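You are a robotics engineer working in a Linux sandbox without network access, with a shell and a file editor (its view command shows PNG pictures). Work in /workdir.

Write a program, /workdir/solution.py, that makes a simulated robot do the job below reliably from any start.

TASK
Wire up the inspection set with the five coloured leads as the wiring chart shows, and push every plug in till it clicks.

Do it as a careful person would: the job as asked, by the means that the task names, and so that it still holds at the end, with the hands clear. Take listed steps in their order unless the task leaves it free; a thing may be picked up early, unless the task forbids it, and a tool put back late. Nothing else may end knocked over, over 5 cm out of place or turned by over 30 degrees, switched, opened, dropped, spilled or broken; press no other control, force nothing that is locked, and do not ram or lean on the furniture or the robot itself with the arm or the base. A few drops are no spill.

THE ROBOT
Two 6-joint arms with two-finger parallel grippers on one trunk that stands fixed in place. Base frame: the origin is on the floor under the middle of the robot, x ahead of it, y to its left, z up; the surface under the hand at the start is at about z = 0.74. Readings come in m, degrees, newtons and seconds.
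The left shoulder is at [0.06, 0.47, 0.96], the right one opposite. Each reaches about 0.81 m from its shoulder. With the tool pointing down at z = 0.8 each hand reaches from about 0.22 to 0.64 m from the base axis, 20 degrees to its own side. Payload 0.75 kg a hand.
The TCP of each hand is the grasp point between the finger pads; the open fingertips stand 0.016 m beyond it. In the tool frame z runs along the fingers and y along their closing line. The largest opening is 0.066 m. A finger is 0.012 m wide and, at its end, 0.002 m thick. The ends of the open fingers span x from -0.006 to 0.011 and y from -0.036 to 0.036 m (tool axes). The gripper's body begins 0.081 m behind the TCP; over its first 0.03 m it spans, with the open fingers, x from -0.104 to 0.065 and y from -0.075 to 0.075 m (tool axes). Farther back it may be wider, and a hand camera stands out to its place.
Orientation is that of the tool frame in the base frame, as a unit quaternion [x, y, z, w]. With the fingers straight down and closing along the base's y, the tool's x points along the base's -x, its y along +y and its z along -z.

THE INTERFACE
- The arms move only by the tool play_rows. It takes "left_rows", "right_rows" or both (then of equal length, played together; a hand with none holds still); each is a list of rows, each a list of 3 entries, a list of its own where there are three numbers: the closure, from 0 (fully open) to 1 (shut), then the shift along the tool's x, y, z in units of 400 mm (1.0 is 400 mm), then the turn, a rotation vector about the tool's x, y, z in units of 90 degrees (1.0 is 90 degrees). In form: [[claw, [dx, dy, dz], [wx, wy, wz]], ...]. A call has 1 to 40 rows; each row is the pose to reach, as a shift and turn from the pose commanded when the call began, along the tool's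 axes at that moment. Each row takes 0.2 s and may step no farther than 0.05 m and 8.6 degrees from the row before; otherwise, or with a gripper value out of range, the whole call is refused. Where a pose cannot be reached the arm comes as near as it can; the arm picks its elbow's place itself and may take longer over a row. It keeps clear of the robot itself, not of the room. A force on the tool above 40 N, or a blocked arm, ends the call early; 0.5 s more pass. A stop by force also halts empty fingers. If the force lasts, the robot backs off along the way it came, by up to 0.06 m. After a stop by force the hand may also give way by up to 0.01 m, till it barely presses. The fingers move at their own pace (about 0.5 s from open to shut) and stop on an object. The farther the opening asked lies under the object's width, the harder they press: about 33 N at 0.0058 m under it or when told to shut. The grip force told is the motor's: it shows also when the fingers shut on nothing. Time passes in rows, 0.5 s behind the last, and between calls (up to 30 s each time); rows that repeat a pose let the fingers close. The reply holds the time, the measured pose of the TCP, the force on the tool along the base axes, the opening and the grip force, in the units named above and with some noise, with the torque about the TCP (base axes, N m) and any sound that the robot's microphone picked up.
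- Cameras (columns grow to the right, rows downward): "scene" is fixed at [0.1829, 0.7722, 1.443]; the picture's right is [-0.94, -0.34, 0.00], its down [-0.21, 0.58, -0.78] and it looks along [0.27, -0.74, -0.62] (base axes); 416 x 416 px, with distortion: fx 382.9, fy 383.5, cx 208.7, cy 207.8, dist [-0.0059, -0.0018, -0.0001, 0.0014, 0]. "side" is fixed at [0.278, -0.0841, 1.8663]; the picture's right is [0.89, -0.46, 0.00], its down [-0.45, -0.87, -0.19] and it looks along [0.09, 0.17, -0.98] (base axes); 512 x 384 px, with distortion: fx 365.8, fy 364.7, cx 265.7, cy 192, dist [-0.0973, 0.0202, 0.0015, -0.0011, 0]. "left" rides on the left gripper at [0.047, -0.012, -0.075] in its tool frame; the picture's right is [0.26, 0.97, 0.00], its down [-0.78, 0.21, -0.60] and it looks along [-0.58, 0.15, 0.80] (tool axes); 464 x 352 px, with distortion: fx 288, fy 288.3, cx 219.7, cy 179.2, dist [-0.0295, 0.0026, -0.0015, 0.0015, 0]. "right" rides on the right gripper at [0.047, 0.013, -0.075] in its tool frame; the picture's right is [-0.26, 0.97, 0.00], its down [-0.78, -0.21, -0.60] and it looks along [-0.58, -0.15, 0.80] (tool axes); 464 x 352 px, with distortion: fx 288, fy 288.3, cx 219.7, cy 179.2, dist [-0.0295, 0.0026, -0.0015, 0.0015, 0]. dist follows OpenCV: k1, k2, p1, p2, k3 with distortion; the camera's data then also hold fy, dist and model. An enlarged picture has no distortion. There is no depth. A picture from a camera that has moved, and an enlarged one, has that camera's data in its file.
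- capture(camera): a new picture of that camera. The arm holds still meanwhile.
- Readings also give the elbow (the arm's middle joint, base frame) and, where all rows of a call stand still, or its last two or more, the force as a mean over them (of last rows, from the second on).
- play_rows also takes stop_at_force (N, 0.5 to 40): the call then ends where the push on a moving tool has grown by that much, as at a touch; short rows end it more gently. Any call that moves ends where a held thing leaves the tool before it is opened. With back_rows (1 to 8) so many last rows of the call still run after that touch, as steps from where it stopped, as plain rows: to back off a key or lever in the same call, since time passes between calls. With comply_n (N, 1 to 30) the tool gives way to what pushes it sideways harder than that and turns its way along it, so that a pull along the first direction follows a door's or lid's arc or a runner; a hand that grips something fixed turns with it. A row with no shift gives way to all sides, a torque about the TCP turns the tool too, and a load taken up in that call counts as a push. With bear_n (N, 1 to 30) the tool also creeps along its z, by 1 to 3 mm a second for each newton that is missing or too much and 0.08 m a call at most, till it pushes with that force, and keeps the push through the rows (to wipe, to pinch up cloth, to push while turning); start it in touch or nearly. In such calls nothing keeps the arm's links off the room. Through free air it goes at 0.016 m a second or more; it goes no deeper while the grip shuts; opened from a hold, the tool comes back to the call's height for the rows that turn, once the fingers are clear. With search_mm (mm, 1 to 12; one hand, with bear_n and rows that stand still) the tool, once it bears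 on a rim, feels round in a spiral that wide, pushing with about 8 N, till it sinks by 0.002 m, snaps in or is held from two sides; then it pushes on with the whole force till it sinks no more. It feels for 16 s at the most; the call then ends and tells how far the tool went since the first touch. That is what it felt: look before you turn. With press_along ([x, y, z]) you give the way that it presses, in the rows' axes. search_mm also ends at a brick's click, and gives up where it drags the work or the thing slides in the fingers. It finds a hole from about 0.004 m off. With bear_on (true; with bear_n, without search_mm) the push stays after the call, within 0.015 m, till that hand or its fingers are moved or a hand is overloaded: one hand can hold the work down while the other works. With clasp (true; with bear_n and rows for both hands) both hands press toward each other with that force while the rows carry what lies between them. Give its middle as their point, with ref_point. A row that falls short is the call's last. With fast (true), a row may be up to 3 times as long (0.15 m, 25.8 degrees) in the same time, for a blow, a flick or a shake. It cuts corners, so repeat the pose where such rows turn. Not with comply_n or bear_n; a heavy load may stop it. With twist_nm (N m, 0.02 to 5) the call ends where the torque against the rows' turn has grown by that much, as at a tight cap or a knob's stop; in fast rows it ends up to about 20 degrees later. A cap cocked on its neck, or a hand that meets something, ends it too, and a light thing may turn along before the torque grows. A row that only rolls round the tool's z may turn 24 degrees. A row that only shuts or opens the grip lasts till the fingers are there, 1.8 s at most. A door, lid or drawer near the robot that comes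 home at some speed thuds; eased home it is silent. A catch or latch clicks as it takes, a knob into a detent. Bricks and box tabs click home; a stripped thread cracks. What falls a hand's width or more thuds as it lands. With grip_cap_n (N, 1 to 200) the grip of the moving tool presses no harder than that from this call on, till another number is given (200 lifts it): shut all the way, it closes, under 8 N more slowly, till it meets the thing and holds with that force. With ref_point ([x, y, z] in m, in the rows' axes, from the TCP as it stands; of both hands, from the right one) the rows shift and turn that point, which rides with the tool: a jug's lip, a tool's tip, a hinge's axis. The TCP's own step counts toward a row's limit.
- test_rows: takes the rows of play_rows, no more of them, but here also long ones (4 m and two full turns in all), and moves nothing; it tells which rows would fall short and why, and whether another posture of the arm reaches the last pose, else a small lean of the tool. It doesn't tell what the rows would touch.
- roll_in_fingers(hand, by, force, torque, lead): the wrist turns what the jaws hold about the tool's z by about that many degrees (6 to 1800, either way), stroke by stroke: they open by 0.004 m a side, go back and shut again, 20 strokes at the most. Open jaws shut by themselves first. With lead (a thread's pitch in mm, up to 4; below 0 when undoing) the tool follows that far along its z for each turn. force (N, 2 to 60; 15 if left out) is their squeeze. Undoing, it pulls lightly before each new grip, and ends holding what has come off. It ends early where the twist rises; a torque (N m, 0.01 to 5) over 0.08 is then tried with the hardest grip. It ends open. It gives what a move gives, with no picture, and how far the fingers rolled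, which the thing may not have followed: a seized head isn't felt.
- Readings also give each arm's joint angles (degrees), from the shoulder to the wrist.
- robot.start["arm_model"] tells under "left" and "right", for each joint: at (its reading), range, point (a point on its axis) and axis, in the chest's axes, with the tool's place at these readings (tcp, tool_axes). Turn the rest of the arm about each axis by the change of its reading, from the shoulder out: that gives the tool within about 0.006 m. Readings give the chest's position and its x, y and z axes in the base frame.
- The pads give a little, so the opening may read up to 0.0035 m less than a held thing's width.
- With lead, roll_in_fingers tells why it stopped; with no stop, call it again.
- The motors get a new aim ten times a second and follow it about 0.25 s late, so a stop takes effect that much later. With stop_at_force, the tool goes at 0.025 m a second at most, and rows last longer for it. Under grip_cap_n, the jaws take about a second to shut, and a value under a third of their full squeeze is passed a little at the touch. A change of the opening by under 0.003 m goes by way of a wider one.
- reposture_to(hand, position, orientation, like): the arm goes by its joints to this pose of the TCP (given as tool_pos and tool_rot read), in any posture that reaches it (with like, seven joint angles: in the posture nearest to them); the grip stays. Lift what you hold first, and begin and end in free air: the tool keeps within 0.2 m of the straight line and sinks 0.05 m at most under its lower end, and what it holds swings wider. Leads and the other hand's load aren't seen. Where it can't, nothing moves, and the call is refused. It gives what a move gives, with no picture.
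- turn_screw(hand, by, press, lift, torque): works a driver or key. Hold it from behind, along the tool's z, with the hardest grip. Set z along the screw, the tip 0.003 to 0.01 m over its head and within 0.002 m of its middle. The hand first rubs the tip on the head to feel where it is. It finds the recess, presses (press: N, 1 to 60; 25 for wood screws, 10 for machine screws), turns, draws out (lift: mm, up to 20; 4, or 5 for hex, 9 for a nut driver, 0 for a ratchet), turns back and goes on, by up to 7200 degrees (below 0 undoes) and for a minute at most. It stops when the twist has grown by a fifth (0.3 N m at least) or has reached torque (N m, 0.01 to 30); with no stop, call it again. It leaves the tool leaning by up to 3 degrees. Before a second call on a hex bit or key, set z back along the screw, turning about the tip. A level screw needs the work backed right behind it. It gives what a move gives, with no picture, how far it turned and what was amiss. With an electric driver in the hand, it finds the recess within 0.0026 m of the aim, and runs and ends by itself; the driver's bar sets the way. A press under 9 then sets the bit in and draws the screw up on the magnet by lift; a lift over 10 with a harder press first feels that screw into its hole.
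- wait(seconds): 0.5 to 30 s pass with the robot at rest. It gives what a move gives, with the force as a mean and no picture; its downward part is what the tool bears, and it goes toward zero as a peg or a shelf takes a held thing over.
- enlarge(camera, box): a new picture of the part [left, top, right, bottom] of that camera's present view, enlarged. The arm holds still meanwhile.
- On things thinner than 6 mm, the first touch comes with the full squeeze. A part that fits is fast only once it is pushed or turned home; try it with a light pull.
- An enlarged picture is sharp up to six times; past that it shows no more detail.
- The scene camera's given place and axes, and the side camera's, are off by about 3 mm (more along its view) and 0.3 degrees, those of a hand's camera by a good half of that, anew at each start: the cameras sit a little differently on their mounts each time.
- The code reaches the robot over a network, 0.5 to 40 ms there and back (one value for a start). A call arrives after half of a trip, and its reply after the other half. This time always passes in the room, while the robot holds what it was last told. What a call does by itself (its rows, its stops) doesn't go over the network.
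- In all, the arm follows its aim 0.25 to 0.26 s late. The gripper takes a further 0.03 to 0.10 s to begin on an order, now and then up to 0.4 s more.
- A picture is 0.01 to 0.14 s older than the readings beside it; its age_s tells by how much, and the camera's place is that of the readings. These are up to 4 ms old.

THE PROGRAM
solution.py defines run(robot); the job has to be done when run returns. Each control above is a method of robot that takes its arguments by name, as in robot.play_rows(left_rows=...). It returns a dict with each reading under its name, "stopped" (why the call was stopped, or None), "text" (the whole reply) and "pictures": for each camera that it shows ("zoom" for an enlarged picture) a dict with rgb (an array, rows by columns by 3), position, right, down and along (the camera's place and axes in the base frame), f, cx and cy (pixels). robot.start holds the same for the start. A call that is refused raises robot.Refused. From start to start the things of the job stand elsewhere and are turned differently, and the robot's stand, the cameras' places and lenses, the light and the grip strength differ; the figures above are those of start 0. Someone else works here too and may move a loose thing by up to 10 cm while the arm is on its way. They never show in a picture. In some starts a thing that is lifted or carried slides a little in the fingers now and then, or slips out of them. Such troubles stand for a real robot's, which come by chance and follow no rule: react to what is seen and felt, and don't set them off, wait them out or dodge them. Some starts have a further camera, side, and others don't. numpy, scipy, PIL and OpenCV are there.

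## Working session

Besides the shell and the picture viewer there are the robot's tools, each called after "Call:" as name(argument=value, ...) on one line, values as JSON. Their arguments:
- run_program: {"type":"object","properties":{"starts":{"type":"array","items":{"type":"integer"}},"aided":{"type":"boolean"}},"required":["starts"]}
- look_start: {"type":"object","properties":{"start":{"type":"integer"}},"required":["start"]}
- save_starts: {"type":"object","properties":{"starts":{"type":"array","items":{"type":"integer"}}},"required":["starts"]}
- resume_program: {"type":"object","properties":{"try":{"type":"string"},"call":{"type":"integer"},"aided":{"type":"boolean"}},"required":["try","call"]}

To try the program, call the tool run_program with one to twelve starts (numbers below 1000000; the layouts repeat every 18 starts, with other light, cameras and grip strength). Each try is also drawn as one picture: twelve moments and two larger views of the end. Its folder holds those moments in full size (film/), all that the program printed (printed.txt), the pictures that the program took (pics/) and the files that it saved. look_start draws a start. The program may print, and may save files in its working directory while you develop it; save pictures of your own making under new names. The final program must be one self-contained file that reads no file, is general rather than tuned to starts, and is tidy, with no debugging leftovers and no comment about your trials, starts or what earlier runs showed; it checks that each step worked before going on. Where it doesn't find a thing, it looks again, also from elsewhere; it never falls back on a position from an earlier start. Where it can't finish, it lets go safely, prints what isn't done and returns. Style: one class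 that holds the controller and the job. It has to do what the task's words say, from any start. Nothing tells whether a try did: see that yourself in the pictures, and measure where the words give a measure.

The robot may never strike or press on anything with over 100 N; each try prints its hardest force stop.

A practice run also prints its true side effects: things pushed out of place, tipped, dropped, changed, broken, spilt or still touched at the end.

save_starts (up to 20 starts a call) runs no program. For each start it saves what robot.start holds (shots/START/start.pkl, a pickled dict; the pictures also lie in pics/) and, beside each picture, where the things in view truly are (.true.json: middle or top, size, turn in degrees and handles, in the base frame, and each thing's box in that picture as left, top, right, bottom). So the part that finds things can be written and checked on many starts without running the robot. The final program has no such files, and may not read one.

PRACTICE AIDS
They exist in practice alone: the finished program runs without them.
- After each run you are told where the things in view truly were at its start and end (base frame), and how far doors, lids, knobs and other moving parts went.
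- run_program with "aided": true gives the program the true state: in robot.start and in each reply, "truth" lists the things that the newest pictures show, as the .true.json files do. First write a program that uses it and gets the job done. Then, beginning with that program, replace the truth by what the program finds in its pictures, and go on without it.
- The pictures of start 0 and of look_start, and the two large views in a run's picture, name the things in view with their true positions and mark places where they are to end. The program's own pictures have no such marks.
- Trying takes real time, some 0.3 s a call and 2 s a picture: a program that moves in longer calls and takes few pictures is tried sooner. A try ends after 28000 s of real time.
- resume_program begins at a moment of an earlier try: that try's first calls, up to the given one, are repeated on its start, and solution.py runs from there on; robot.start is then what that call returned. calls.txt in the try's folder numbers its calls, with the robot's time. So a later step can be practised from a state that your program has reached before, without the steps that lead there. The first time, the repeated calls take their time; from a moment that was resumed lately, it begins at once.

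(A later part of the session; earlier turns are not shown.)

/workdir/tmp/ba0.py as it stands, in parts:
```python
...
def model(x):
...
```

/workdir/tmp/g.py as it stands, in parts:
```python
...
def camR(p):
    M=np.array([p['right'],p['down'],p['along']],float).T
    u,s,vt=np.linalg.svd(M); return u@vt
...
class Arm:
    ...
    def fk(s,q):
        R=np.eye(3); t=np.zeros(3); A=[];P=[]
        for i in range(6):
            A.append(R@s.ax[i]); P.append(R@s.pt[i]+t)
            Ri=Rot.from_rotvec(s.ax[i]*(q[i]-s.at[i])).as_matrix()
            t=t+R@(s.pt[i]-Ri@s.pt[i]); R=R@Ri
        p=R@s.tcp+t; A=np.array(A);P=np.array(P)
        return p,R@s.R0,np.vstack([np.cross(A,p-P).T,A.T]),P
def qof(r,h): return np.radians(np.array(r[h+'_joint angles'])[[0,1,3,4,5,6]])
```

View /workdir/tmp/a.png

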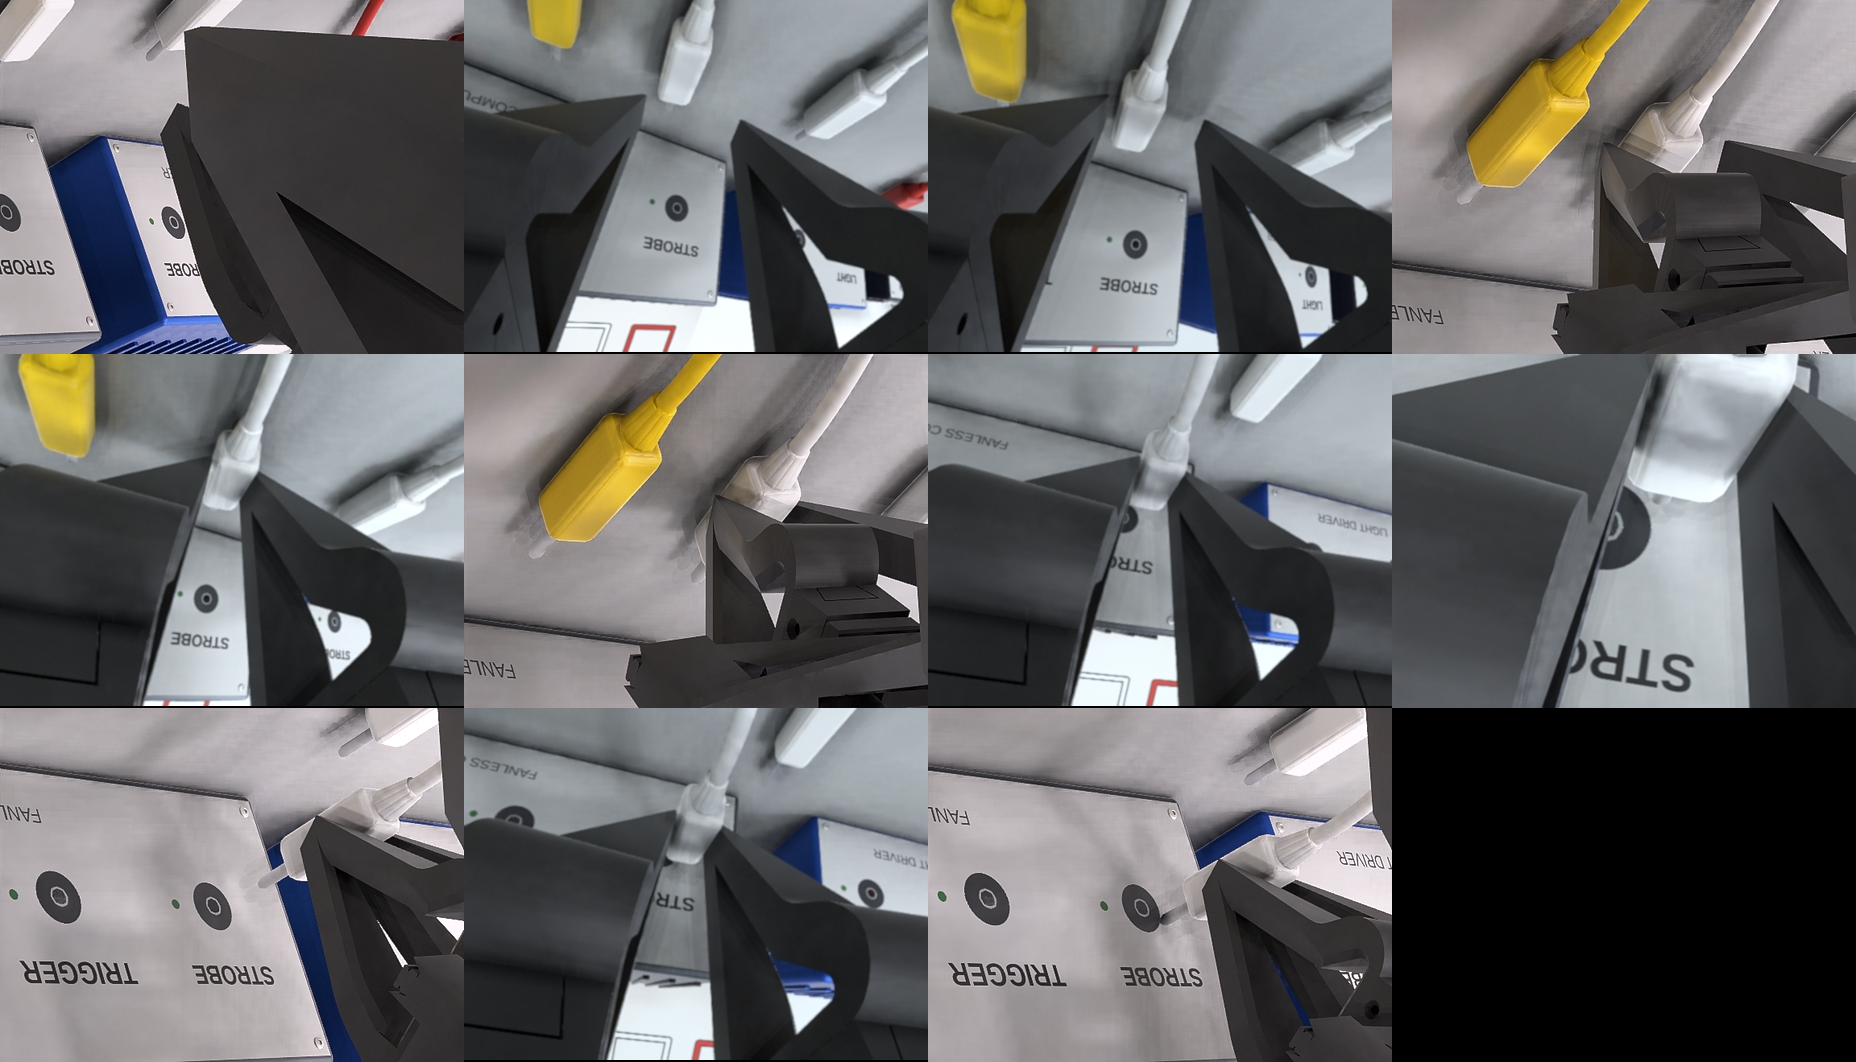

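```bash
cd /workdir; cat >> tmp/g.py <<'E'
def ik(arm,p,R,q):
    q=q.copy()
    for _ in range(20):
        a,B,Jm,_=arm.fk(q); e=np.r_[p-a,Rot.from_matrix(R@B.T).as_rotvec()]
        q+=np.linalg.solve(Jm.T@Jm+1e-8*np.eye(6),Jm.T@e)
        if np.abs(e).max()<1e-7: break
    return q
def qmeas(arm,r,h):
    q0=qof(r,h); a,B,Jm,_=arm.fk(q0)
    e=np.r_[np.array(r[h+'_tool_pos'])-a,Rot.from_matrix(Rot.from_quat(r[h+'_tool_rot']).as_matrix()@B.T).as_rotvec()]
    W=np.r_[[1/1e-4]*3,[1/1e-3]*3]; A=Jm*W[:,None]
    return q0+np.linalg.solve(A.T@A+np.eye(6)/(7e-4)**2,A.T@(W*e))
E
python3 - <<'E'
import sys; sys.path.insert(0,'tmp')
from g import *
import matplotlib
E
python3 - <<'E'
import sys; sys.path.insert(0,'tmp')
from g import *
log=pickle.load(open('runs/005_start0/log.pkl','rb'))
h='left'; arm=Arm(log[0][2]['arm_model'][h]); qp=None
E=[];T=[]
for n,k,r,m in log[2:-4]:
    if n not in('play_rows','wait'): continue
    q=qmeas(arm,r,h); c=m['cmd'][h]; qc=ik(arm,c[0],Rot.from_quat(c[1]).as_matrix(),q)
    Jm=arm.fk(q)[2]; tau=Jm.T@np.r_[r[h+'_force'],r[h+'_ft_torque']]
    print('%5.1f'%r['time'],'e',np.degrees(qc-q).round(2),'dq',np.degrees(q-(qp if qp is not None else q)).round(2),'tau',tau.round(2)); qp=q
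    E.append(qc-q);T.append(tau)
E=np.array(E);T=np.array(T)
for i in range(6): print(i,np.polyfit(E[:,i],T[:,i],1))
E
```

```text
  5.2 e [ 0.23  0.56 -0.04 -1.45 -0.58  1.21] dq [0. 0. 0. 0. 0. 0.] tau [-0.51  0.52  1.14  0.16  0.6   0.01]
  6.7 e [ 0.18  0.44  0.01 -1.05 -0.4   1.01] dq [ 0.05  0.12 -0.05 -0.4  -0.18  0.2 ] tau [-0.4  -0.52  0.98  0.14  0.8   0.03]
  8.3 e [ 0.17  0.4   0.08 -1.05 -0.39  1.  ] dq [ 0.02  0.04 -0.08 -0.01 -0.01  0.  ] tau [ 0.18 -0.2   0.85  0.2   0.52  0.02]
  9.8 e [ 0.16  0.36  0.17 -1.05 -0.39  1.01] dq [ 0.01  0.04 -0.08  0.01  0.   -0.  ] tau [-0.17  0.04  0.91  0.16  0.6   0.01]
 10.5 e [ 0.16 -0.02  0.13 -0.77 -0.08  0.65] dq [-0.    0.01 -0.02  0.19 -0.04 -0.21] tau [-0.66  0.44  1.32  0.15  0.63 -0.01]
 11.4 e [ 0.08 -0.39  0.18 -0.64 -0.03  0.35] dq [ 0.08 -0.01 -0.1   0.33  0.22 -0.26] tau [-0.94  0.25  1.29  0.14  0.68  0.01]
 12.1 e [ 0.02 -0.76  0.16  0.12  0.13 -0.4 ] dq [ 0.06  0.   -0.04 -0.31  0.12  0.18] tau [-0.01  1.01  0.79  0.15 -0.01 -0.01]
 12.9 e [-0.01 -1.13  0.11  0.19  0.1  -0.55] dq [ 0.03 -0.   -0.01  0.38  0.31 -0.4 ] tau [-0.24  1.08  0.42  0.05 -0.13 -0.02]
 13.6 e [-0.01 -1.46  0.03  0.14  0.18 -0.3 ] dq [ 0.   -0.03  0.    0.5   0.21 -0.8 ] tau [ 0.13  0.6   0.05  0.   -0.3  -0.03]
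 14.4 e [-0.02 -1.08  0.13 -0.31 -0.16  0.26] dq [ 0.01 -0.02 -0.02  0.    0.06 -0.  ] tau [ 0.65  0.86  0.4   0.23 -0.22  0.02]
 15.1 e [-0.   -0.69  0.18 -0.47 -0.46  0.4 ] dq [-0.02 -0.02  0.01 -0.29  0.01  0.41] tau [ 0.4   0.3   0.15  0.14 -0.02  0.04]
 15.9 e [ 0.   -0.31  0.24 -0.44 -0.43  0.36] dq [-0.   -0.01  0.   -0.48 -0.3   0.6 ] tau [ 0.51 -0.43 -0.61 -0.03 -0.19  0.01]
 16.6 e [-0.01  0.04  0.34 -0.48 -0.48  0.52] dq [ 0.01  0.03 -0.05 -0.42 -0.22  0.4 ] tau [ 0.24  0.14 -0.08  0.03 -0.02  0.02]
 17.4 e [ 0.01  0.45  0.33 -0.34 -0.4   0.32] dq [-0.02 -0.03  0.06 -0.61 -0.35  0.77] tau [ 0.16 -0.65 -0.7  -0.08 -0.08  0.02]
 18.1 e [ 0.01  0.65  0.37 -0.33 -0.27  0.27] dq [-0.    0.18  0.   -0.49 -0.4   0.63] tau [ 0.   -0.81 -0.64 -0.11  0.02  0.02]
 18.9 e [ 0.04  0.66  0.4  -0.28 -0.22  0.28] dq [-0.03  0.37  0.01 -0.52 -0.31  0.57] tau [ 0.14 -0.57 -0.51 -0.05 -0.02  0.03]
 19.6 e [ 0.07  0.68  0.37 -0.27 -0.28  0.14] dq [-0.03  0.36  0.06 -0.49 -0.2   0.72] tau [ 0.41 -0.68 -0.8  -0.06 -0.19  0.04]
 20.3 e [ 0.01  0.21  0.36 -0.01  0.01 -0.06] dq [ 0.05  0.09 -0.03  0.22 -0.04 -0.38] tau [-0.35 -0.22  0.14 -0.05  0.17 -0.01]
 21.1 e [ 0.05 -0.15  0.3   0.09  0.17 -0.22] dq [-0.03 -0.02  0.03  0.38  0.11 -0.43] tau [ 0.23  0.18  0.13  0.02 -0.14 -0.02]
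 21.8 e [ 0.02 -0.52  0.23  0.13  0.19 -0.31] dq [ 0.03 -0.01  0.02  0.43  0.24 -0.48] tau [ 0.18  0.49 -0.31 -0.03 -0.43 -0.02]
 22.6 e [-0.23 -0.85  0.54 -0.2  -0.15 -0.21] dq [-0.01  0.    0.31 -0.    0.01  0.09] tau [-0.14  0.13 -1.15 -0.18 -0.54  0.04]
 23.3 e [-0.25 -1.16  0.67 -0.23 -0.37 -0.03] dq [-0.24 -0.    0.48 -0.3  -0.11  0.02] tau [ 0.25  0.   -1.09 -0.16 -0.49  0.01]
 24.1 e [-0.22 -1.45  0.62 -0.26 -0.47  0.07] dq [-0.3  -0.02  0.66 -0.31 -0.23  0.09] tau [ 0.11 -0.09 -1.51 -0.28 -0.6  -0.  ]
 24.8 e [-0.27 -1.74  0.68 -0.19 -0.42 -0.02] dq [-0.21 -0.03  0.54 -0.41 -0.39  0.28] tau [ 0.6   0.65 -1.17 -0.08 -0.75  0.04]
 25.6 e [-0.18 -1.65  0.58 -0.16 -0.35 -0.05] dq [-0.36 -0.4   0.69 -0.38 -0.4   0.22] tau [ 0.42  0.61 -1.33 -0.17 -0.75  0.02]
 26.3 e [ 0.09 -1.32 -0.02  0.19 -0.02 -0.24] dq [-0.01 -0.02  0.01 -0.    0.01 -0.  ] tau [ 0.56  0.72  0.03  0.05 -0.31 -0.05]
 27.1 e [ 0.12 -1.01 -0.4   0.36  0.24 -0.41] dq [ 0.23 -0.   -0.22  0.16  0.07 -0.03] tau [ 0.13  0.83  0.92  0.16  0.07 -0.05]
 27.8 e [ 0.24 -0.67 -0.51  0.37  0.33 -0.53] dq [ 0.15 -0.03 -0.5   0.33  0.23 -0.06] tau [-0.96  0.58  1.09  0.07  0.48 -0.  ]
 28.6 e [ 0.2  -0.39 -0.42  0.31  0.27 -0.53] dq [ 0.3   0.03 -0.7   0.39  0.4  -0.2 ] tau [-0.38  0.6   1.09  0.13  0.34 -0.03]
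 29.3 e [ 0.22 -0.03 -0.41  0.27  0.33 -0.49] dq [ 0.24 -0.03 -0.62  0.37  0.27 -0.23] tau [-0.16  0.27  1.03  0.17  0.34 -0.01]
 30.0 e [ 0.1   0.3  -0.48  0.31  0.26 -0.58] dq [ 0.38 -0.01 -0.56  0.29  0.41 -0.1 ] tau [-0.45 -0.21  0.89  0.09  0.47 -0.  ]
 30.8 e [ 0.21  0.59 -0.39  0.19  0.21 -0.37] dq [ 0.14  0.03 -0.71  0.44  0.39 -0.4 ] tau [-0.69  0.47  1.65  0.22  0.71  0.  ]
 31.5 e [ 0.22  0.64 -0.32  0.07  0.13 -0.21] dq [ 0.24  0.28 -0.7   0.44  0.42 -0.35] tau [-0.2   0.41  1.3   0.21  0.44 -0.01]
 32.3 e [-0.03  0.31  0.33 -0.32 -0.21 -0.  ] dq [-0.    0.   -0.02  0.07 -0.   -0.02] tau [ 0.29 -0.52 -0.45 -0.02 -0.2   0.03]
 33.0 e [-0.2  -0.06  0.58 -0.24 -0.45  0.01] dq [-0.08  0.04  0.38 -0.4  -0.1   0.19] tau [ 0.77 -0.66 -1.1  -0.09 -0.45  0.03]
 33.8 e [-0.2  -0.37  0.76 -0.36 -0.47  0.09] dq [-0.25 -0.01  0.43 -0.21 -0.31  0.11] tau [ 0.43 -0.16 -0.64 -0.03 -0.28  0.03]
 34.5 e [-0.35 -0.11  0.22 -0.07 -0.49 -0.39] dq [-0.16  0.01  0.02 -0.01 -0.   -0.11] tau [ 0.31 -0.45 -0.29 -0.05  0.01 -0.02]
 35.2 e [-0.25  0.17 -0.21  0.03 -0.4  -0.29] dq [-0.41 -0.   -0.09  0.2  -0.09 -0.69] tau [-0.11  0.86  1.74  0.28  0.68 -0.03]
 36.0 e [-0.19  0.43 -0.45  0.12 -0.4  -0.36] dq [-0.36  0.01 -0.29  0.2  -0.01 -0.53] tau [-0.1   0.11  1.1   0.14  0.65 -0.04]
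 36.8 e [-0.16  0.69 -0.44  0.03 -0.43 -0.27] dq [-0.33  0.01 -0.54  0.39  0.03 -0.69] tau [-0.07 -0.12  1.3   0.2   0.77 -0.03]
 37.5 e [-0.13  0.6  -0.4   0.11 -0.33 -0.3 ] dq [-0.33  0.37 -0.59  0.22 -0.09 -0.58] tau [ 0.08  0.35  1.44  0.26  0.66 -0.02]
 38.2 e [ 0.17  0.28  0.24 -0.28 -0.32  0.11] dq [-0.01  0.05 -0.1   0.09 -0.02  0.19] tau [-0.41 -0.1   0.22  0.01  0.3   0.02]
 39.0 e [ 0.14  0.01  0.46 -0.27 -0.32  0.03] dq [ 0.33 -0.01  0.31 -0.31  0.    0.69] tau [ 0.33 -0.61 -1.18 -0.15 -0.41  0.02]
 39.7 e [ 0.07 -0.29  0.37 -0.17 -0.31 -0.11] dq [ 0.37  0.03  0.62 -0.4   0.    0.74] tau [ 0.36 -0.2  -0.74 -0.02 -0.31  0.06]
 40.5 e [ 0.15 -0.57  0.5  -0.18 -0.25 -0.  ] dq [ 0.22  0.01  0.39 -0.28 -0.06  0.49] tau [ 0.58 -0.23 -1.27 -0.13 -0.61  0.03]
 41.2 e [ 0.12 -0.84  0.91 -0.36 -0.26  0.19] dq [ 0.34 -0.01  0.11 -0.1   0.03  0.4 ] tau [-0.05 -0.36 -0.87 -0.16 -0.29  0.  ]
 42.0 e [ 0.17 -1.11  0.68 -0.17 -0.26 -0.03] dq [ 0.26  0.01  0.74 -0.48  0.02  0.81] tau [ 0.25  0.05 -0.93 -0.09 -0.46  0.04]
 42.7 e [ 0.17 -1.33  0.61 -0.21 -0.25  0.05] dq [ 0.3  -0.04  0.58 -0.23  0.01  0.5 ] tau [ 0.96  0.44 -1.06 -0.01 -0.81  0.04]
 43.5 e [ 0.18 -1.56  0.67 -0.27 -0.22  0.15] dq [ 0.31 -0.03  0.44 -0.21 -0.    0.49] tau [ 0.03  0.26 -1.31 -0.15 -0.68  0.09]
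 44.2 e [-0.13 -1.28  0.14 -0.01 -0.22 -0.34] dq [-0.   -0.03  0.03  0.01 -0.02 -0.1 ] tau [ 0.23  0.59 -0.43 -0.03 -0.41  0.  ]
 45.0 e [-0.2  -1.01 -0.32  0.05 -0.23 -0.23] dq [-0.24 -0.01 -0.05  0.21 -0.02 -0.7 ] tau [ 0.35  1.51  1.27  0.29  0.09 -0.03]
 45.7 e [-0.24 -0.73 -0.32  0.15 -0.19 -0.41] dq [-0.27 -0.01 -0.51  0.18 -0.06 -0.41] tau [ 0.15  0.93  1.12  0.23  0.28 -0.02]
 47.1 e [ 0.35  0.86 -0.84  0.07  0.65  0.36] dq [  2.33  13.59 -22.81   7.48  17.27   7.77] tau [-0.56  0.2   1.53  0.19  0.98 -0.04]
 48.1 e [ 0.29  0.56 -0.49 -0.25  0.12  0.32] dq [ 0.41  2.35 -1.33 -0.13  0.43  1.32] tau [-0.65  0.19  1.59  0.3   1.16  0.06]
 49.0 e [ 0.26  0.23  0.09 -0.12 -0.15  0.01] dq [-0.01  0.   -0.13 -0.63 -0.33  0.4 ] tau [-0.37  0.03  0.91  0.16  0.73  0.03]
 50.0 e [ 0.2   0.5   0.27 -0.51 -0.44  0.64] dq [ 0.02  1.85 -0.03 -0.51 -1.39  0.81] tau [ 0.23 -0.77 -0.06  0.05  0.31  0.04]
 51.0 e [ 0.11  0.5   0.49 -0.41 -0.31  0.43] dq [ 0.    0.23  0.04 -0.47 -0.5   0.81] tau [-0.03 -0.92 -0.67 -0.18 -0.    0.02]
 51.9 e [ 0.03  0.51  0.35 -0.04  0.06  0.03] dq [-0.01  0.01  0.31 -0.26 -0.19  0.16] tau [-0.   -1.03 -0.93 -0.17 -0.33  0.04]
 53.5 e [ 0.03  0.43  0.35  0.1  -0.13  0.01] dq [ 0.    0.09  0.   -0.15  0.19  0.02] tau [-0.43 -2.15 -0.66 -0.29  0.39  0.04]
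 54.5 e [ 0.28 -2.26  0.94 -0.08  0.33  0.03] dq [ 0.66 -3.11  2.    2.08  2.35 -2.21] tau [ 0.68  0.51 -1.23 -0.07 -1.28  0.03]
 55.9 e [-0.26 -2.1   1.03 -0.69 -0.63  0.14] dq [ -6.53  -7.03  14.54  -7.12 -19.53 -11.5 ] tau [ 0.36  0.27 -1.48 -0.13 -0.8   0.08]
 56.8 e [-0.36 -1.98 -0.1  -0.46 -0.63  0.26] dq [-1.1  -1.17  0.01  0.74 -0.52 -2.58] tau [ 0.2   1.51  0.75  0.15  0.07 -0.01]
 57.8 e [-0.3  -1.81 -0.26 -0.04 -0.2   0.01] dq [-0.12 -0.08 -0.87 -0.53 -0.39  0.67] tau [-0.39  1.34  1.03  0.19  0.29  0.03]
 58.7 e [-0.22 -1.67 -0.3   0.06  0.26 -0.2 ] dq [-0.01 -0.02 -0.09  0.33  0.01  0.01] tau [ 0.89  1.83  0.96  0.25 -0.24 -0.05]
 59.7 e [-0.18 -1.53 -0.16  0.15 -0.15 -0.44] dq [ 0.01 -0.03 -0.14 -0.    0.77 -0.01] tau [-0.33  1.42  1.02  0.14  0.13 -0.02]
0 [-47.602    0.0556]
1 [-28.0234  -0.0232]
2 [-120.4582    0.4343]
3 [1.6635 0.0419]
4 [16.5261  0.0743]
5 [1.8249 0.0075]Traceback (most recent call last):
  File "<stdin>", line 3, in <module>
ModuleNotFoundError: No module named 'matplotlib'
```

```bash
cd /workdir; python3 - <<'E'
import sys; sys.path.insert(0,'tmp')
from g import *
for s in (0,5,11):
  st=pickle.load(open(f'shots/{s}/start.pkl','rb'))
  for h in('left','right'):
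    a=Arm(st['arm_model'][h],(0,0,0)); p,R,Jm,P=a.fk(np.radians([0,0,90,0,0,0]))
    print(h,p,R.round(3).ravel(),'\n',P[[2,3,4,5]].ravel(),Jm[3:].T.round(3).ravel())
    pic=st['pictures'][h]; p,R,_,_=a.fk(a.at); print('  cam',R.T@(pic['position']-[0,0,.96]-p),(R.T@camR(pic)).ravel(),pic['f'],pic['cx'],pic['cy'],pic['dist'])
for s in range(18):
  st=pickle.load(open(f'shots/{s}/start.pkl','rb')); pic=st['pictures']['left']; print(s,pic['rgb'].shape,pic['f'],pic['cx'],pic['cy'],pic['dist'],st['pictures']['right']['f'])
E
```

```text
left [0.6193 0.4699 0.2999] [ 0.001 -0.     1.    -0.001  1.     0.    -1.    -0.001  0.001] 
 [0.1195 0.47   0.3    0.3196 0.47   0.3    0.4196 0.47   0.2999 0.5243 0.47   0.2998] [ 0.  0. -1. -0.  1.  0. -0.  1. -0. -1. -0.  0. -0.  1. -0. -1. -0.  0.]
  cam [ 0.0476 -0.0129 -0.0763] [ 0.2552 -0.7763 -0.5764  0.9669  0.2037  0.1536 -0.0018 -0.5966  0.8026] 288.0 219.7 179.2 [-0.0295  0.0026 -0.0015  0.0015  0.    ]
right [ 0.6193 -0.4701  0.3   ] [ 0.001  0.     1.     0.001  1.    -0.    -1.     0.001  0.001] 
 [ 0.1196 -0.47    0.3     0.3195 -0.47    0.3     0.4196 -0.47    0.3     0.5243 -0.47    0.3   ] [ 0.  0.  1.  0.  1.  0.  0.  1.  0.  1. -0. -0.  0.  1. -0.  1. -0. -0.]
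  cam [ 0.0471  0.0127 -0.0755] [-0.2568 -0.7758 -0.5764  0.9665 -0.2071 -0.1518 -0.0016 -0.5961  0.8029] 288.0 219.7 179.2 [-0.0295  0.0026 -0.0015  0.0015  0.    ]
left [0.6193 0.47   0.3001] [ 0.001  0.     1.    -0.001  1.    -0.    -1.    -0.001  0.001] 
 [0.1195 0.47   0.3    0.3195 0.47   0.3001 0.4196 0.47   0.3    0.5243 0.47   0.3   ] [ 0.  0. -1. -0.  1.  0. -0.  1. -0. -1. -0. -0. -0.  1.  0. -1.  0. -0.]
  cam [ 0.0468 -0.0124 -0.0762] [ 0.2564 -0.7749 -0.5777  0.9666  0.2053  0.1536 -0.0004 -0.5978  0.8017] 288.0 219.7 179.2 [-0.0295  0.0026 -0.0015  0.0015  0.    ]
right [ 0.6192 -0.47    0.3001] [ 0.001 -0.     1.     0.001  1.     0.    -1.     0.001  0.001] 
 [ 0.1195 -0.47    0.3     0.3196 -0.47    0.3     0.4195 -0.47    0.3     0.5243 -0.47    0.3001] [ 0.  0.  1.  0.  1.  0.  0.  1.  0.  1.  0.  0. -0.  1.  0.  1. -0.  0.]
  cam [ 0.0472  0.0125 -0.0753] [-0.2558 -0.7751 -0.5777  0.9667 -0.2059 -0.1519 -0.0012 -0.5973  0.802 ] 288.0 219.7 179.2 [-0.0295  0.0026 -0.0015  0.0015  0.    ]
left [0.6193 0.4701 0.3002] [ 0.001 -0.     1.    -0.001  1.     0.    -1.    -0.001  0.001] 
 [0.1195 0.47   0.3    0.3195 0.47   0.3    0.4195 0.47   0.3    0.5243 0.47   0.3001] [ 0.  0. -1. -0.  1.  0. -0.  1. -0. -1. -0. -0. -0.  1. -0. -1. -0. -0.]
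  cam [ 0.0477 -0.0126 -0.0764] [ 0.256  -0.7756 -0.577   0.9667  0.206   0.1521  0.0009 -0.5967  0.8025] 288.0 219.7 179.2 [-0.0295  0.0026 -0.0015  0.0015  0.    ]
right [ 0.6192 -0.47    0.3001] [ 0.001  0.     1.     0.001  1.    -0.    -1.     0.001  0.001] 
 [ 0.1195 -0.47    0.3     0.3195 -0.47    0.3001  0.4195 -0.47    0.3     0.5242 -0.47    0.3   ] [ 0.  0.  1.  0.  1.  0.  0.  1. -0.  1. -0.  0.  0.  1.  0.  1. -0.  0.]
  cam [ 0.0473  0.0124 -0.0754] [-0.2559 -0.7757 -0.577   0.9667 -0.2049 -0.1533  0.0007 -0.597   0.8022] 288.0 219.7 179.2 [-0.0295  0.0026 -0.0015  0.0015  0.    ]
0 (352, 464, 3) 288.0 219.7 179.2 [-0.0295  0.0026 -0.0015  0.0015  0.    ] 288.0
1 (352, 464, 3) 288.0 219.7 179.2 [-0.0295  0.0026 -0.0015  0.0015  0.    ] 288.0
2 (352, 464, 3) 288.0 219.7 179.2 [-0.0295  0.0026 -0.0015  0.0015  0.    ] 288.0
3 (352, 464, 3) 288.0 219.7 179.2 [-0.0295  0.0026 -0.0015  0.0015  0.    ] 288.0
4 (352, 464, 3) 288.0 219.7 179.2 [-0.0295  0.0026 -0.0015  0.0015  0.    ] 288.0
5 (352, 464, 3) 288.0 219.7 179.2 [-0.0295  0.0026 -0.0015  0.0015  0.    ] 288.0
6 (352, 464, 3) 288.0 219.7 179.2 [-0.0295  0.0026 -0.0015  0.0015  0.    ] 288.0
7 (352, 464, 3) 288.0 219.7 179.2 [-0.0295  0.0026 -0.0015  0.0015  0.    ] 288.0
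8 (352, 464, 3) 288.0 219.7 179.2 [-0.0295  0.0026 -0.0015  0.0015  0.    ] 288.0
9 (352, 464, 3) 288.0 219.7 179.2 [-0.0295  0.0026 -0.0015  0.0015  0.    ] 288.0
10 (352, 464, 3) 288.0 219.7 179.2 [-0.0295  0.0026 -0.0015  0.0015  0.    ] 288.0
11 (352, 464, 3) 288.0 219.7 179.2 [-0.0295  0.0026 -0.0015  0.0015  0.    ] 288.0
12 (352, 464, 3) 288.0 219.7 179.2 [-0.0295  0.0026 -0.0015  0.0015  0.    ] 288.0
13 (352, 464, 3) 288.0 219.7 179.2 [-0.0295  0.0026 -0.0015  0.0015  0.    ] 288.0
14 (352, 464, 3) 288.0 219.7 179.2 [-0.0295  0.0026 -0.0015  0.0015  0.    ] 288.0
15 (352, 464, 3) 288.0 219.7 179.2 [-0.0295  0.0026 -0.0015  0.0015  0.    ] 288.0
16 (352, 464, 3) 288.0 219.7 179.2 [-0.0295  0.0026 -0.0015  0.0015  0.    ] 288.0
17 (352, 464, 3) 288.0 219.7 179.2 [-0.0295  0.0026 -0.0015  0.0015  0.    ] 288.0
```

```bash
mkdir -p /workdir/src; cd /workdir; cat > src/a_geom.py <<'E'
import cv2
import numpy as np
from types import SimpleNamespace
from scipy.ndimage import map_coordinates
from scipy.spatial.transform import Rotation

HANDS = ("left", "right")
TABLE_Z = 0.74
UP = np.array([0.0, 0.0, 1.0])
MOTORS = [0, 1, 3, 4, 5, 6]


def unit(v):
    return v / np.maximum(np.linalg.norm(v, axis=-1, keepdims=True), 1e-12)


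def turn(axis, angle):
    """Rotation matrix about the x (0), y (1) or z (2) axis."""
    c, s = np.cos(angle), np.sin(angle)
    i, j = (axis + 1) % 3, (axis + 2) % 3
    m = np.eye(3)
    m[i, i], m[i, j], m[j, i], m[j, j] = c, -s, s, c
    return m


def pose(position=(0, 0, 0), axes=None):
    m = np.eye(4)
    m[:3, 3] = position
    if axes is not None:
        m[:3, :3] = axes
    return m


def inverse(m):
    return pose(-m[:3, :3].T @ m[:3, 3], m[:3, :3].T)


def nudge(six):
    """Pose made of a shift and a rotation vector."""
    return pose(six[:3], cv2.Rodrigues(np.array(six[3:], float))[0])


def rotation_vector(axes):
    return Rotation.from_matrix(axes).as_rotvec()


def apply(m, points):
    return np.asarray(points) @ m[:3, :3].T + m[:3, 3]


def shifted(m, offset):
    return pose(m[:3, 3] + offset, m[:3, :3])


def between(a, b, share):
    spin = rotation_vector(a[:3, :3].T @ b[:3, :3])
    return pose(a[:3, 3] + share * (b[:3, 3] - a[:3, 3]), a[:3, :3] @ cv2.Rodrigues(share * spin)[0])


def wrap(angle):
    return (angle + np.pi) % (2 * np.pi) - np.pi


def tool_pose(position, tilt, heading=0.0):
    """Fingers leaning forward from straight down by tilt, toward heading."""
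    return pose(position, turn(2, heading) @ turn(1, np.pi - tilt))


def forward(arm, q):
    """Tool pose, Jacobian and joint places for motor angles q."""
    r1 = turn(2, arm.sense * q[0])
    r2 = r1 @ turn(1, q[1])
    r3 = r2 @ turn(1, q[2] - np.pi / 2)
    r4 = r3 @ turn(0, arm.sense * q[3])
    r5 = r4 @ turn(1, q[4])
    elbow = arm.shoulder + r2 @ arm.upper
    wrist = elbow + r3[:, 0] * arm.fore
    tip = wrist + r5[:, 0] * arm.reach
    axes = np.array([arm.sense * UP, r1[:, 1], r1[:, 1], arm.sense * r3[:, 0], r4[:, 1], arm.sense * r5[:, 0]])
    places = np.array([arm.shoulder, arm.shoulder, elbow, wrist, wrist, wrist])
    jacobian = np.vstack([np.cross(axes, tip - places).T, axes.T])
    return pose(tip, r5 @ turn(0, arm.sense * q[5]) @ turn(1, np.pi / 2)), jacobian, places


def backward(arm, target):
    """Motor angles for a tool pose (elbow up, wrist bent down), or None when out of reach."""
    wrist = target[:3, 3] - target[:3, 2] * arm.reach - arm.shoulder
    upper, span = np.linalg.norm(arm.upper), np.linalg.norm(wrist)
    bend = (span ** 2 - upper ** 2 - arm.fore ** 2) / (2 * upper * arm.fore)
    if not -0.9 < bend < 0.985:
        return None
    bend = np.arccos(bend)
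    crook = np.arctan2(arm.upper[0], arm.upper[2])
    azimuth = np.arctan2(wrist[1], wrist[0])
    q2 = np.arctan2(np.hypot(*wrist[:2]), wrist[2]) - np.arcsin(arm.fore * np.sin(bend) / span) - crook
    q3 = bend + crook
    m = (turn(2, azimuth) @ turn(1, q2 + q3 - np.pi / 2)).T @ target[:3, :3] @ turn(1, -np.pi / 2)
    return np.array([arm.sense * azimuth, q2, q3, arm.sense * np.arctan2(m[1, 0], -m[2, 0]),
                     np.arccos(np.clip(m[0, 0], -1, 1)), arm.sense * np.arctan2(m[0, 1], m[0, 2])])


def describe_arm(model, chest):
    """Link lengths and joint ranges from the robot's own arm model."""
    points, axes = np.array(model["point"]), np.array(model["axis"])
    upper = points[3] - points[1]
    forearm = unit(points[5] - points[3])
    crook = np.radians(model["at"][3]) - np.arccos(unit(upper) @ forearm)
    return SimpleNamespace(
        shoulder=points[1] + chest, sense=np.sign(axes[0][2]),
        upper=np.linalg.norm(upper) * np.array([np.sin(crook), 0, np.cos(crook)]),
        fore=np.linalg.norm(points[5] - points[3]), reach=np.linalg.norm(model["tcp"] - points[5]),
        limits=np.radians(np.array(model["range"])[MOTORS]))
E
cat > tmp/e3.py <<'E'
import pickle
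class M:
    def __init__(s,robot):
        s.robot=robot; s.log=[('start',{},robot.start,None)]; s.arms={}; s.tag=''
        for h in HANDS:
            a=describe_arm(robot.start['arm_model'][h],np.array(robot.start['chest position'])); s.arms[h]=a
            a.claw=0.; a.lag=np.c_[np.radians([0,-.5,.1,0,0,0]),np.radians([.2,1.1,.55,.25,.35,.35])]
            a.cov=np.array([np.diag(np.radians([.5,.4])**2)]*6); a.way=np.zeros(6)
        s.read(robot.start)
        for a in s.arms.values(): a.aim=forward(a,a.q)[0]; a.aim_q=a.q.copy()
    def read(s,r):
        s.last=r
        for h,a in s.arms.items():
            q=np.radians(np.array(r[h+'_joint angles'])[MOTORS]); T,Jm,_=forward(a,q)
            e=np.r_[r[h+'_tool_pos']-T[:3,3],rotation_vector(Rotation.from_quat(r[h+'_tool_rot']).as_matrix()@T[:3,:3].T)]
            W=np.array([10,10,10,1,1,1.]); A=Jm*W[:,None]
            a.q=q+np.linalg.solve(A.T@A+2*np.eye(6),A.T@(W*e))
    def call(s,n,**k):
        r=getattr(s.robot,n)(**k)
        if 'left_tool_pos' in r: s.read(r)
        s.log.append((n,k,r,dict(tag=s.tag,arms={h:pickle.loads(pickle.dumps(vars(a))) for h,a in s.arms.items()})))
        return r
    def follow(s,h,path,hold=1,**kw):
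        a=s.arms[h]; q0=a.q.copy(); prev=q0; e=a.aim_q-q0; aims=[]; way=np.zeros(6); run=np.zeros(6)
        for q in path:
            d=q-prev; mv=np.abs(d)>2e-4; sg=np.where(mv,np.sign(d),way)
            run=np.where(sg==way,run+np.abs(d),np.abs(d)); way=sg
            e=np.where(mv,a.lag[:,0]+way*a.lag[:,1],e)
            if not aims: aims.append(prev+e)
            aims.append(q+e); prev=q
        Ts=[a.aim]
        for q in aims:
            T=forward(a,q)[0]; P=Ts[-1]
            n=int(max(np.linalg.norm(T[:3,3]-P[:3,3])/0.045,np.linalg.norm(rotation_vector(P[:3,:3].T@T[:3,:3]))/0.14))+1
            Ts+=[between(P,T,k/n) for k in range(1,n+1)]
        Ts=Ts[1:]+[Ts[-1]]*hold
        for i in range(0,len(Ts),40):
            rel=[inverse(a.aim)@T for T in Ts[i:i+40]]
            rows=[[a.claw,list(T[:3,3]/0.4),list(rotation_vector(T[:3,:3])/(np.pi/2))] for T in rel]
            a.aim=Ts[i:i+40][-1]; a.aim_q=aims[-1]; a.goal=path[-1]
            a.way=np.where(way!=0,way,a.way)
            r=s.call('play_rows',**{h+'_rows':rows},**kw)
        for i in range(6):
            a.cov[i]+=np.diag([.03,.012])**2*min(np.abs(a.q-q0).max(),.5)**2+np.eye(2)*np.radians(.02)**2
            got=(a.q[i]-path[-1][i])*way[i]+run[i]
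            if way[i] and got>np.radians(.12):
                H=np.array([1,way[i]]); K=a.cov[i]@H/(H@a.cov[i]@H+np.radians(.05)**2)
                a.lag[i]+=K*(a.aim_q[i]-a.q[i]-H@a.lag[i]); a.cov[i]-=np.outer(K,H@a.cov[i])
        T=forward(a,a.q)[0]; G=forward(a,path[-1])[0]
        print(h,s.tag,'err',((T-G)[:3,3]*1000).round(1),'dq',np.degrees(a.q-path[-1]).round(2),'b',np.degrees(a.lag[:,0]).round(2),'w',np.degrees(a.lag[:,1]).round(2),'q',np.degrees(a.q).round(),r['stopped'] or '')
        return r
    def move(s,h,T,step=0.03,**kw):
        a=s.arms[h]; P=forward(a,a.q)[0]
        n=int(max(np.linalg.norm(T[:3,3]-P[:3,3])/step,np.linalg.norm(rotation_vector(P[:3,:3].T@T[:3,:3]))/0.1))+1
        path=[backward(a,between(P,T,k/n)) for k in range(1,n+1)]
        if any(q is None for q in path): print('unreachable',T[:3,3]); return None
        return s.follow(h,path,**kw)
    def cap(s,c): return s.call('capture',camera=c)['pictures'][c]
    def save(s): pickle.dump(s.log,open('log.pkl','wb'))
np.set_printoptions(precision=4,suppress=True,linewidth=220)
E
cat > tmp/e3r.py <<'E'
def run(robot):
    m=M(robot); rad=np.radians
    truth=[t for t in robot.start['truth'] if 'plug' in t['name']] if isinstance(robot.start['truth'],list) else robot.start['truth']
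    try:
        m.move('right',tool_pose([0.3,-0.35,1.0],0)); m.move('left',tool_pose([0.3,0.35,1.0],0))
        for h,sg in(('left',1),('right',-1)):
            a=m.arms[h]
            m.tag='high'; m.move(h,tool_pose([0.36,0.22*sg,1.08],0)); m.cap(h)
            m.tag='row'; m.move(h,tool_pose([0.33,0.18*sg,0.93],rad(48))); m.cap(h)
            m.tag='face'
            for x,y,z,t,hd in((.43,.02,.85,40,0),(.43,.17,.85,40,0),(.44,.32,.86,25,0),(.47,.42,.83,12,-15),(.47,.27,.83,20,10),(.47,.12,.83,30,-10)):
                m.move(h,tool_pose([x,y*sg,z],rad(t),rad(hd*sg))); m.cap(h)
            a.claw=0.45
            for c in (('yellow','white','red') if h=='left' else ('green','blue')):
                ts=[t for t in truth if t['name']==c+' plug']
                if not ts: continue
                t=max(ts,key=lambda t:sg*t['centre'][1]); m.tag='plug '+json.dumps(t)
                G=tool_pose(t['centre'],rad(30 if abs(t['centre'][1])<.2 else 18),rad(t['yaw']+90))
                G=shifted(G,-G[:3,2]*0.065)
                if backward(a,G) is None: continue
                tag=m.tag; m.tag='hover'; m.move(h,shifted(G,[0,0,.04])); m.move(h,G); m.tag=tag; m.cap(h); m.tag='up'; m.move(h,shifted(G,[0,0,.04]))
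            a.claw=0; m.move(h,tool_pose([0.3,0.35*sg,1.0],0))
    finally: m.save()
import json
E
cat src/a_geom.py tmp/e3.py tmp/e3r.py > solution.py; python3 - <<'E'
import pickle
exec(open('/workdir/solution.py').read())
log=pickle.load(open('/workdir/runs/005_start0/log.pkl','rb'))
st=log[0][2]; print(type(st['truth']), str(st['truth'])[:300])
for h in HANDS:
    a=describe_arm(st['arm_model'][h],np.array(st['chest position'])); print(a)
    for n,k,r,m in log[::20]:
        if 'left_tool_pos' not in r: continue
        q=np.radians(np.array(r[h+'_joint angles'])[MOTORS]); T=forward(a,q)[0]
        print((T[:3,3]-r[h+'_tool_pos'])*1000,np.degrees(rotation_vector(Rotation.from_quat(r[h+'_tool_rot']).as_matrix()@T[:3,:3].T)),np.abs(backward(a,T)-q).max())
E
```

```text
<class 'list'> [{'name': 'red lead', 'centre': [0.383, 0.244, 0.743], 'corners': [[0.435, 0.327, 0.747], [0.311, 0.214, 0.742], [0.339, 0.184, 0.742], [0.475, 0.277, 0.747]], 'top_z': 0.747}, {'name': 'red plug', 'centre': [0.453, 0.342, 0.747], 'size': [0.014, 0.014, 0.052], 'yaw': -51.0, 'tilt': 90, 'foot_top_z'
namespace(shoulder=array([0.06  , 0.47  , 0.9599]), sense=np.float64(-1.0), upper=array([0.0595, 0.    , 0.3   ]), fore=np.float64(0.30008545449588186), reach=np.float64(0.19971527232537825), limits=array([[-3.0543,  3.0543],
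       [-1.8151,  1.2217],
       [ 0.0349,  3.1067],
       [-3.0543,  3.0543],
       [-1.8326,  2.1991],
       [-3.0543,  3.0543]]))
[-0.0157 -0.0263  0.3284] [ 0.1082 -0.0141  0.0998] 6.661338147750939e-16
[-0.1566  0.0238 -0.3265] [-0.0702 -0.0882 -0.0487] 4.440892098500626e-16
[0.2276 0.0448 0.3055] [ 0.0228  0.0117 -0.1024] 5.551115123125783e-16
[ 0.0296  0.4577 -0.5022] [-0.0357 -0.1127  0.0235] 4.440892098500626e-16
namespace(shoulder=array([ 0.06  , -0.47  ,  0.9599]), sense=np.float64(1.0), upper=array([0.0596, 0.    , 0.3   ]), fore=np.float64(0.29998096606284874), reach=np.float64(0.19971634885506995), limits=array([[-3.0543,  3.0543],
       [-1.8151,  1.2217],
       [ 0.0349,  3.1067],
       [-3.0543,  3.0543],
       [-1.8326,  2.1991],
       [-3.0543,  3.0543]]))
[-0.1704  0.0798  0.1677] [ 0.0396  0.0051 -0.0856] 2.7755575615628914e-16
[-0.0186 -0.6451 -0.7775] [ 0.1611 -0.1039  0.0263] 3.4416913763379853e-15
[-0.006  -0.3007 -0.2135] [ 0.0933 -0.0115 -0.0443] 3.3306690738754696e-16
[-0.0907 -0.0961 -0.3327] [0.0682 0.0343 0.0305] 2.7755575615628914e-15
```

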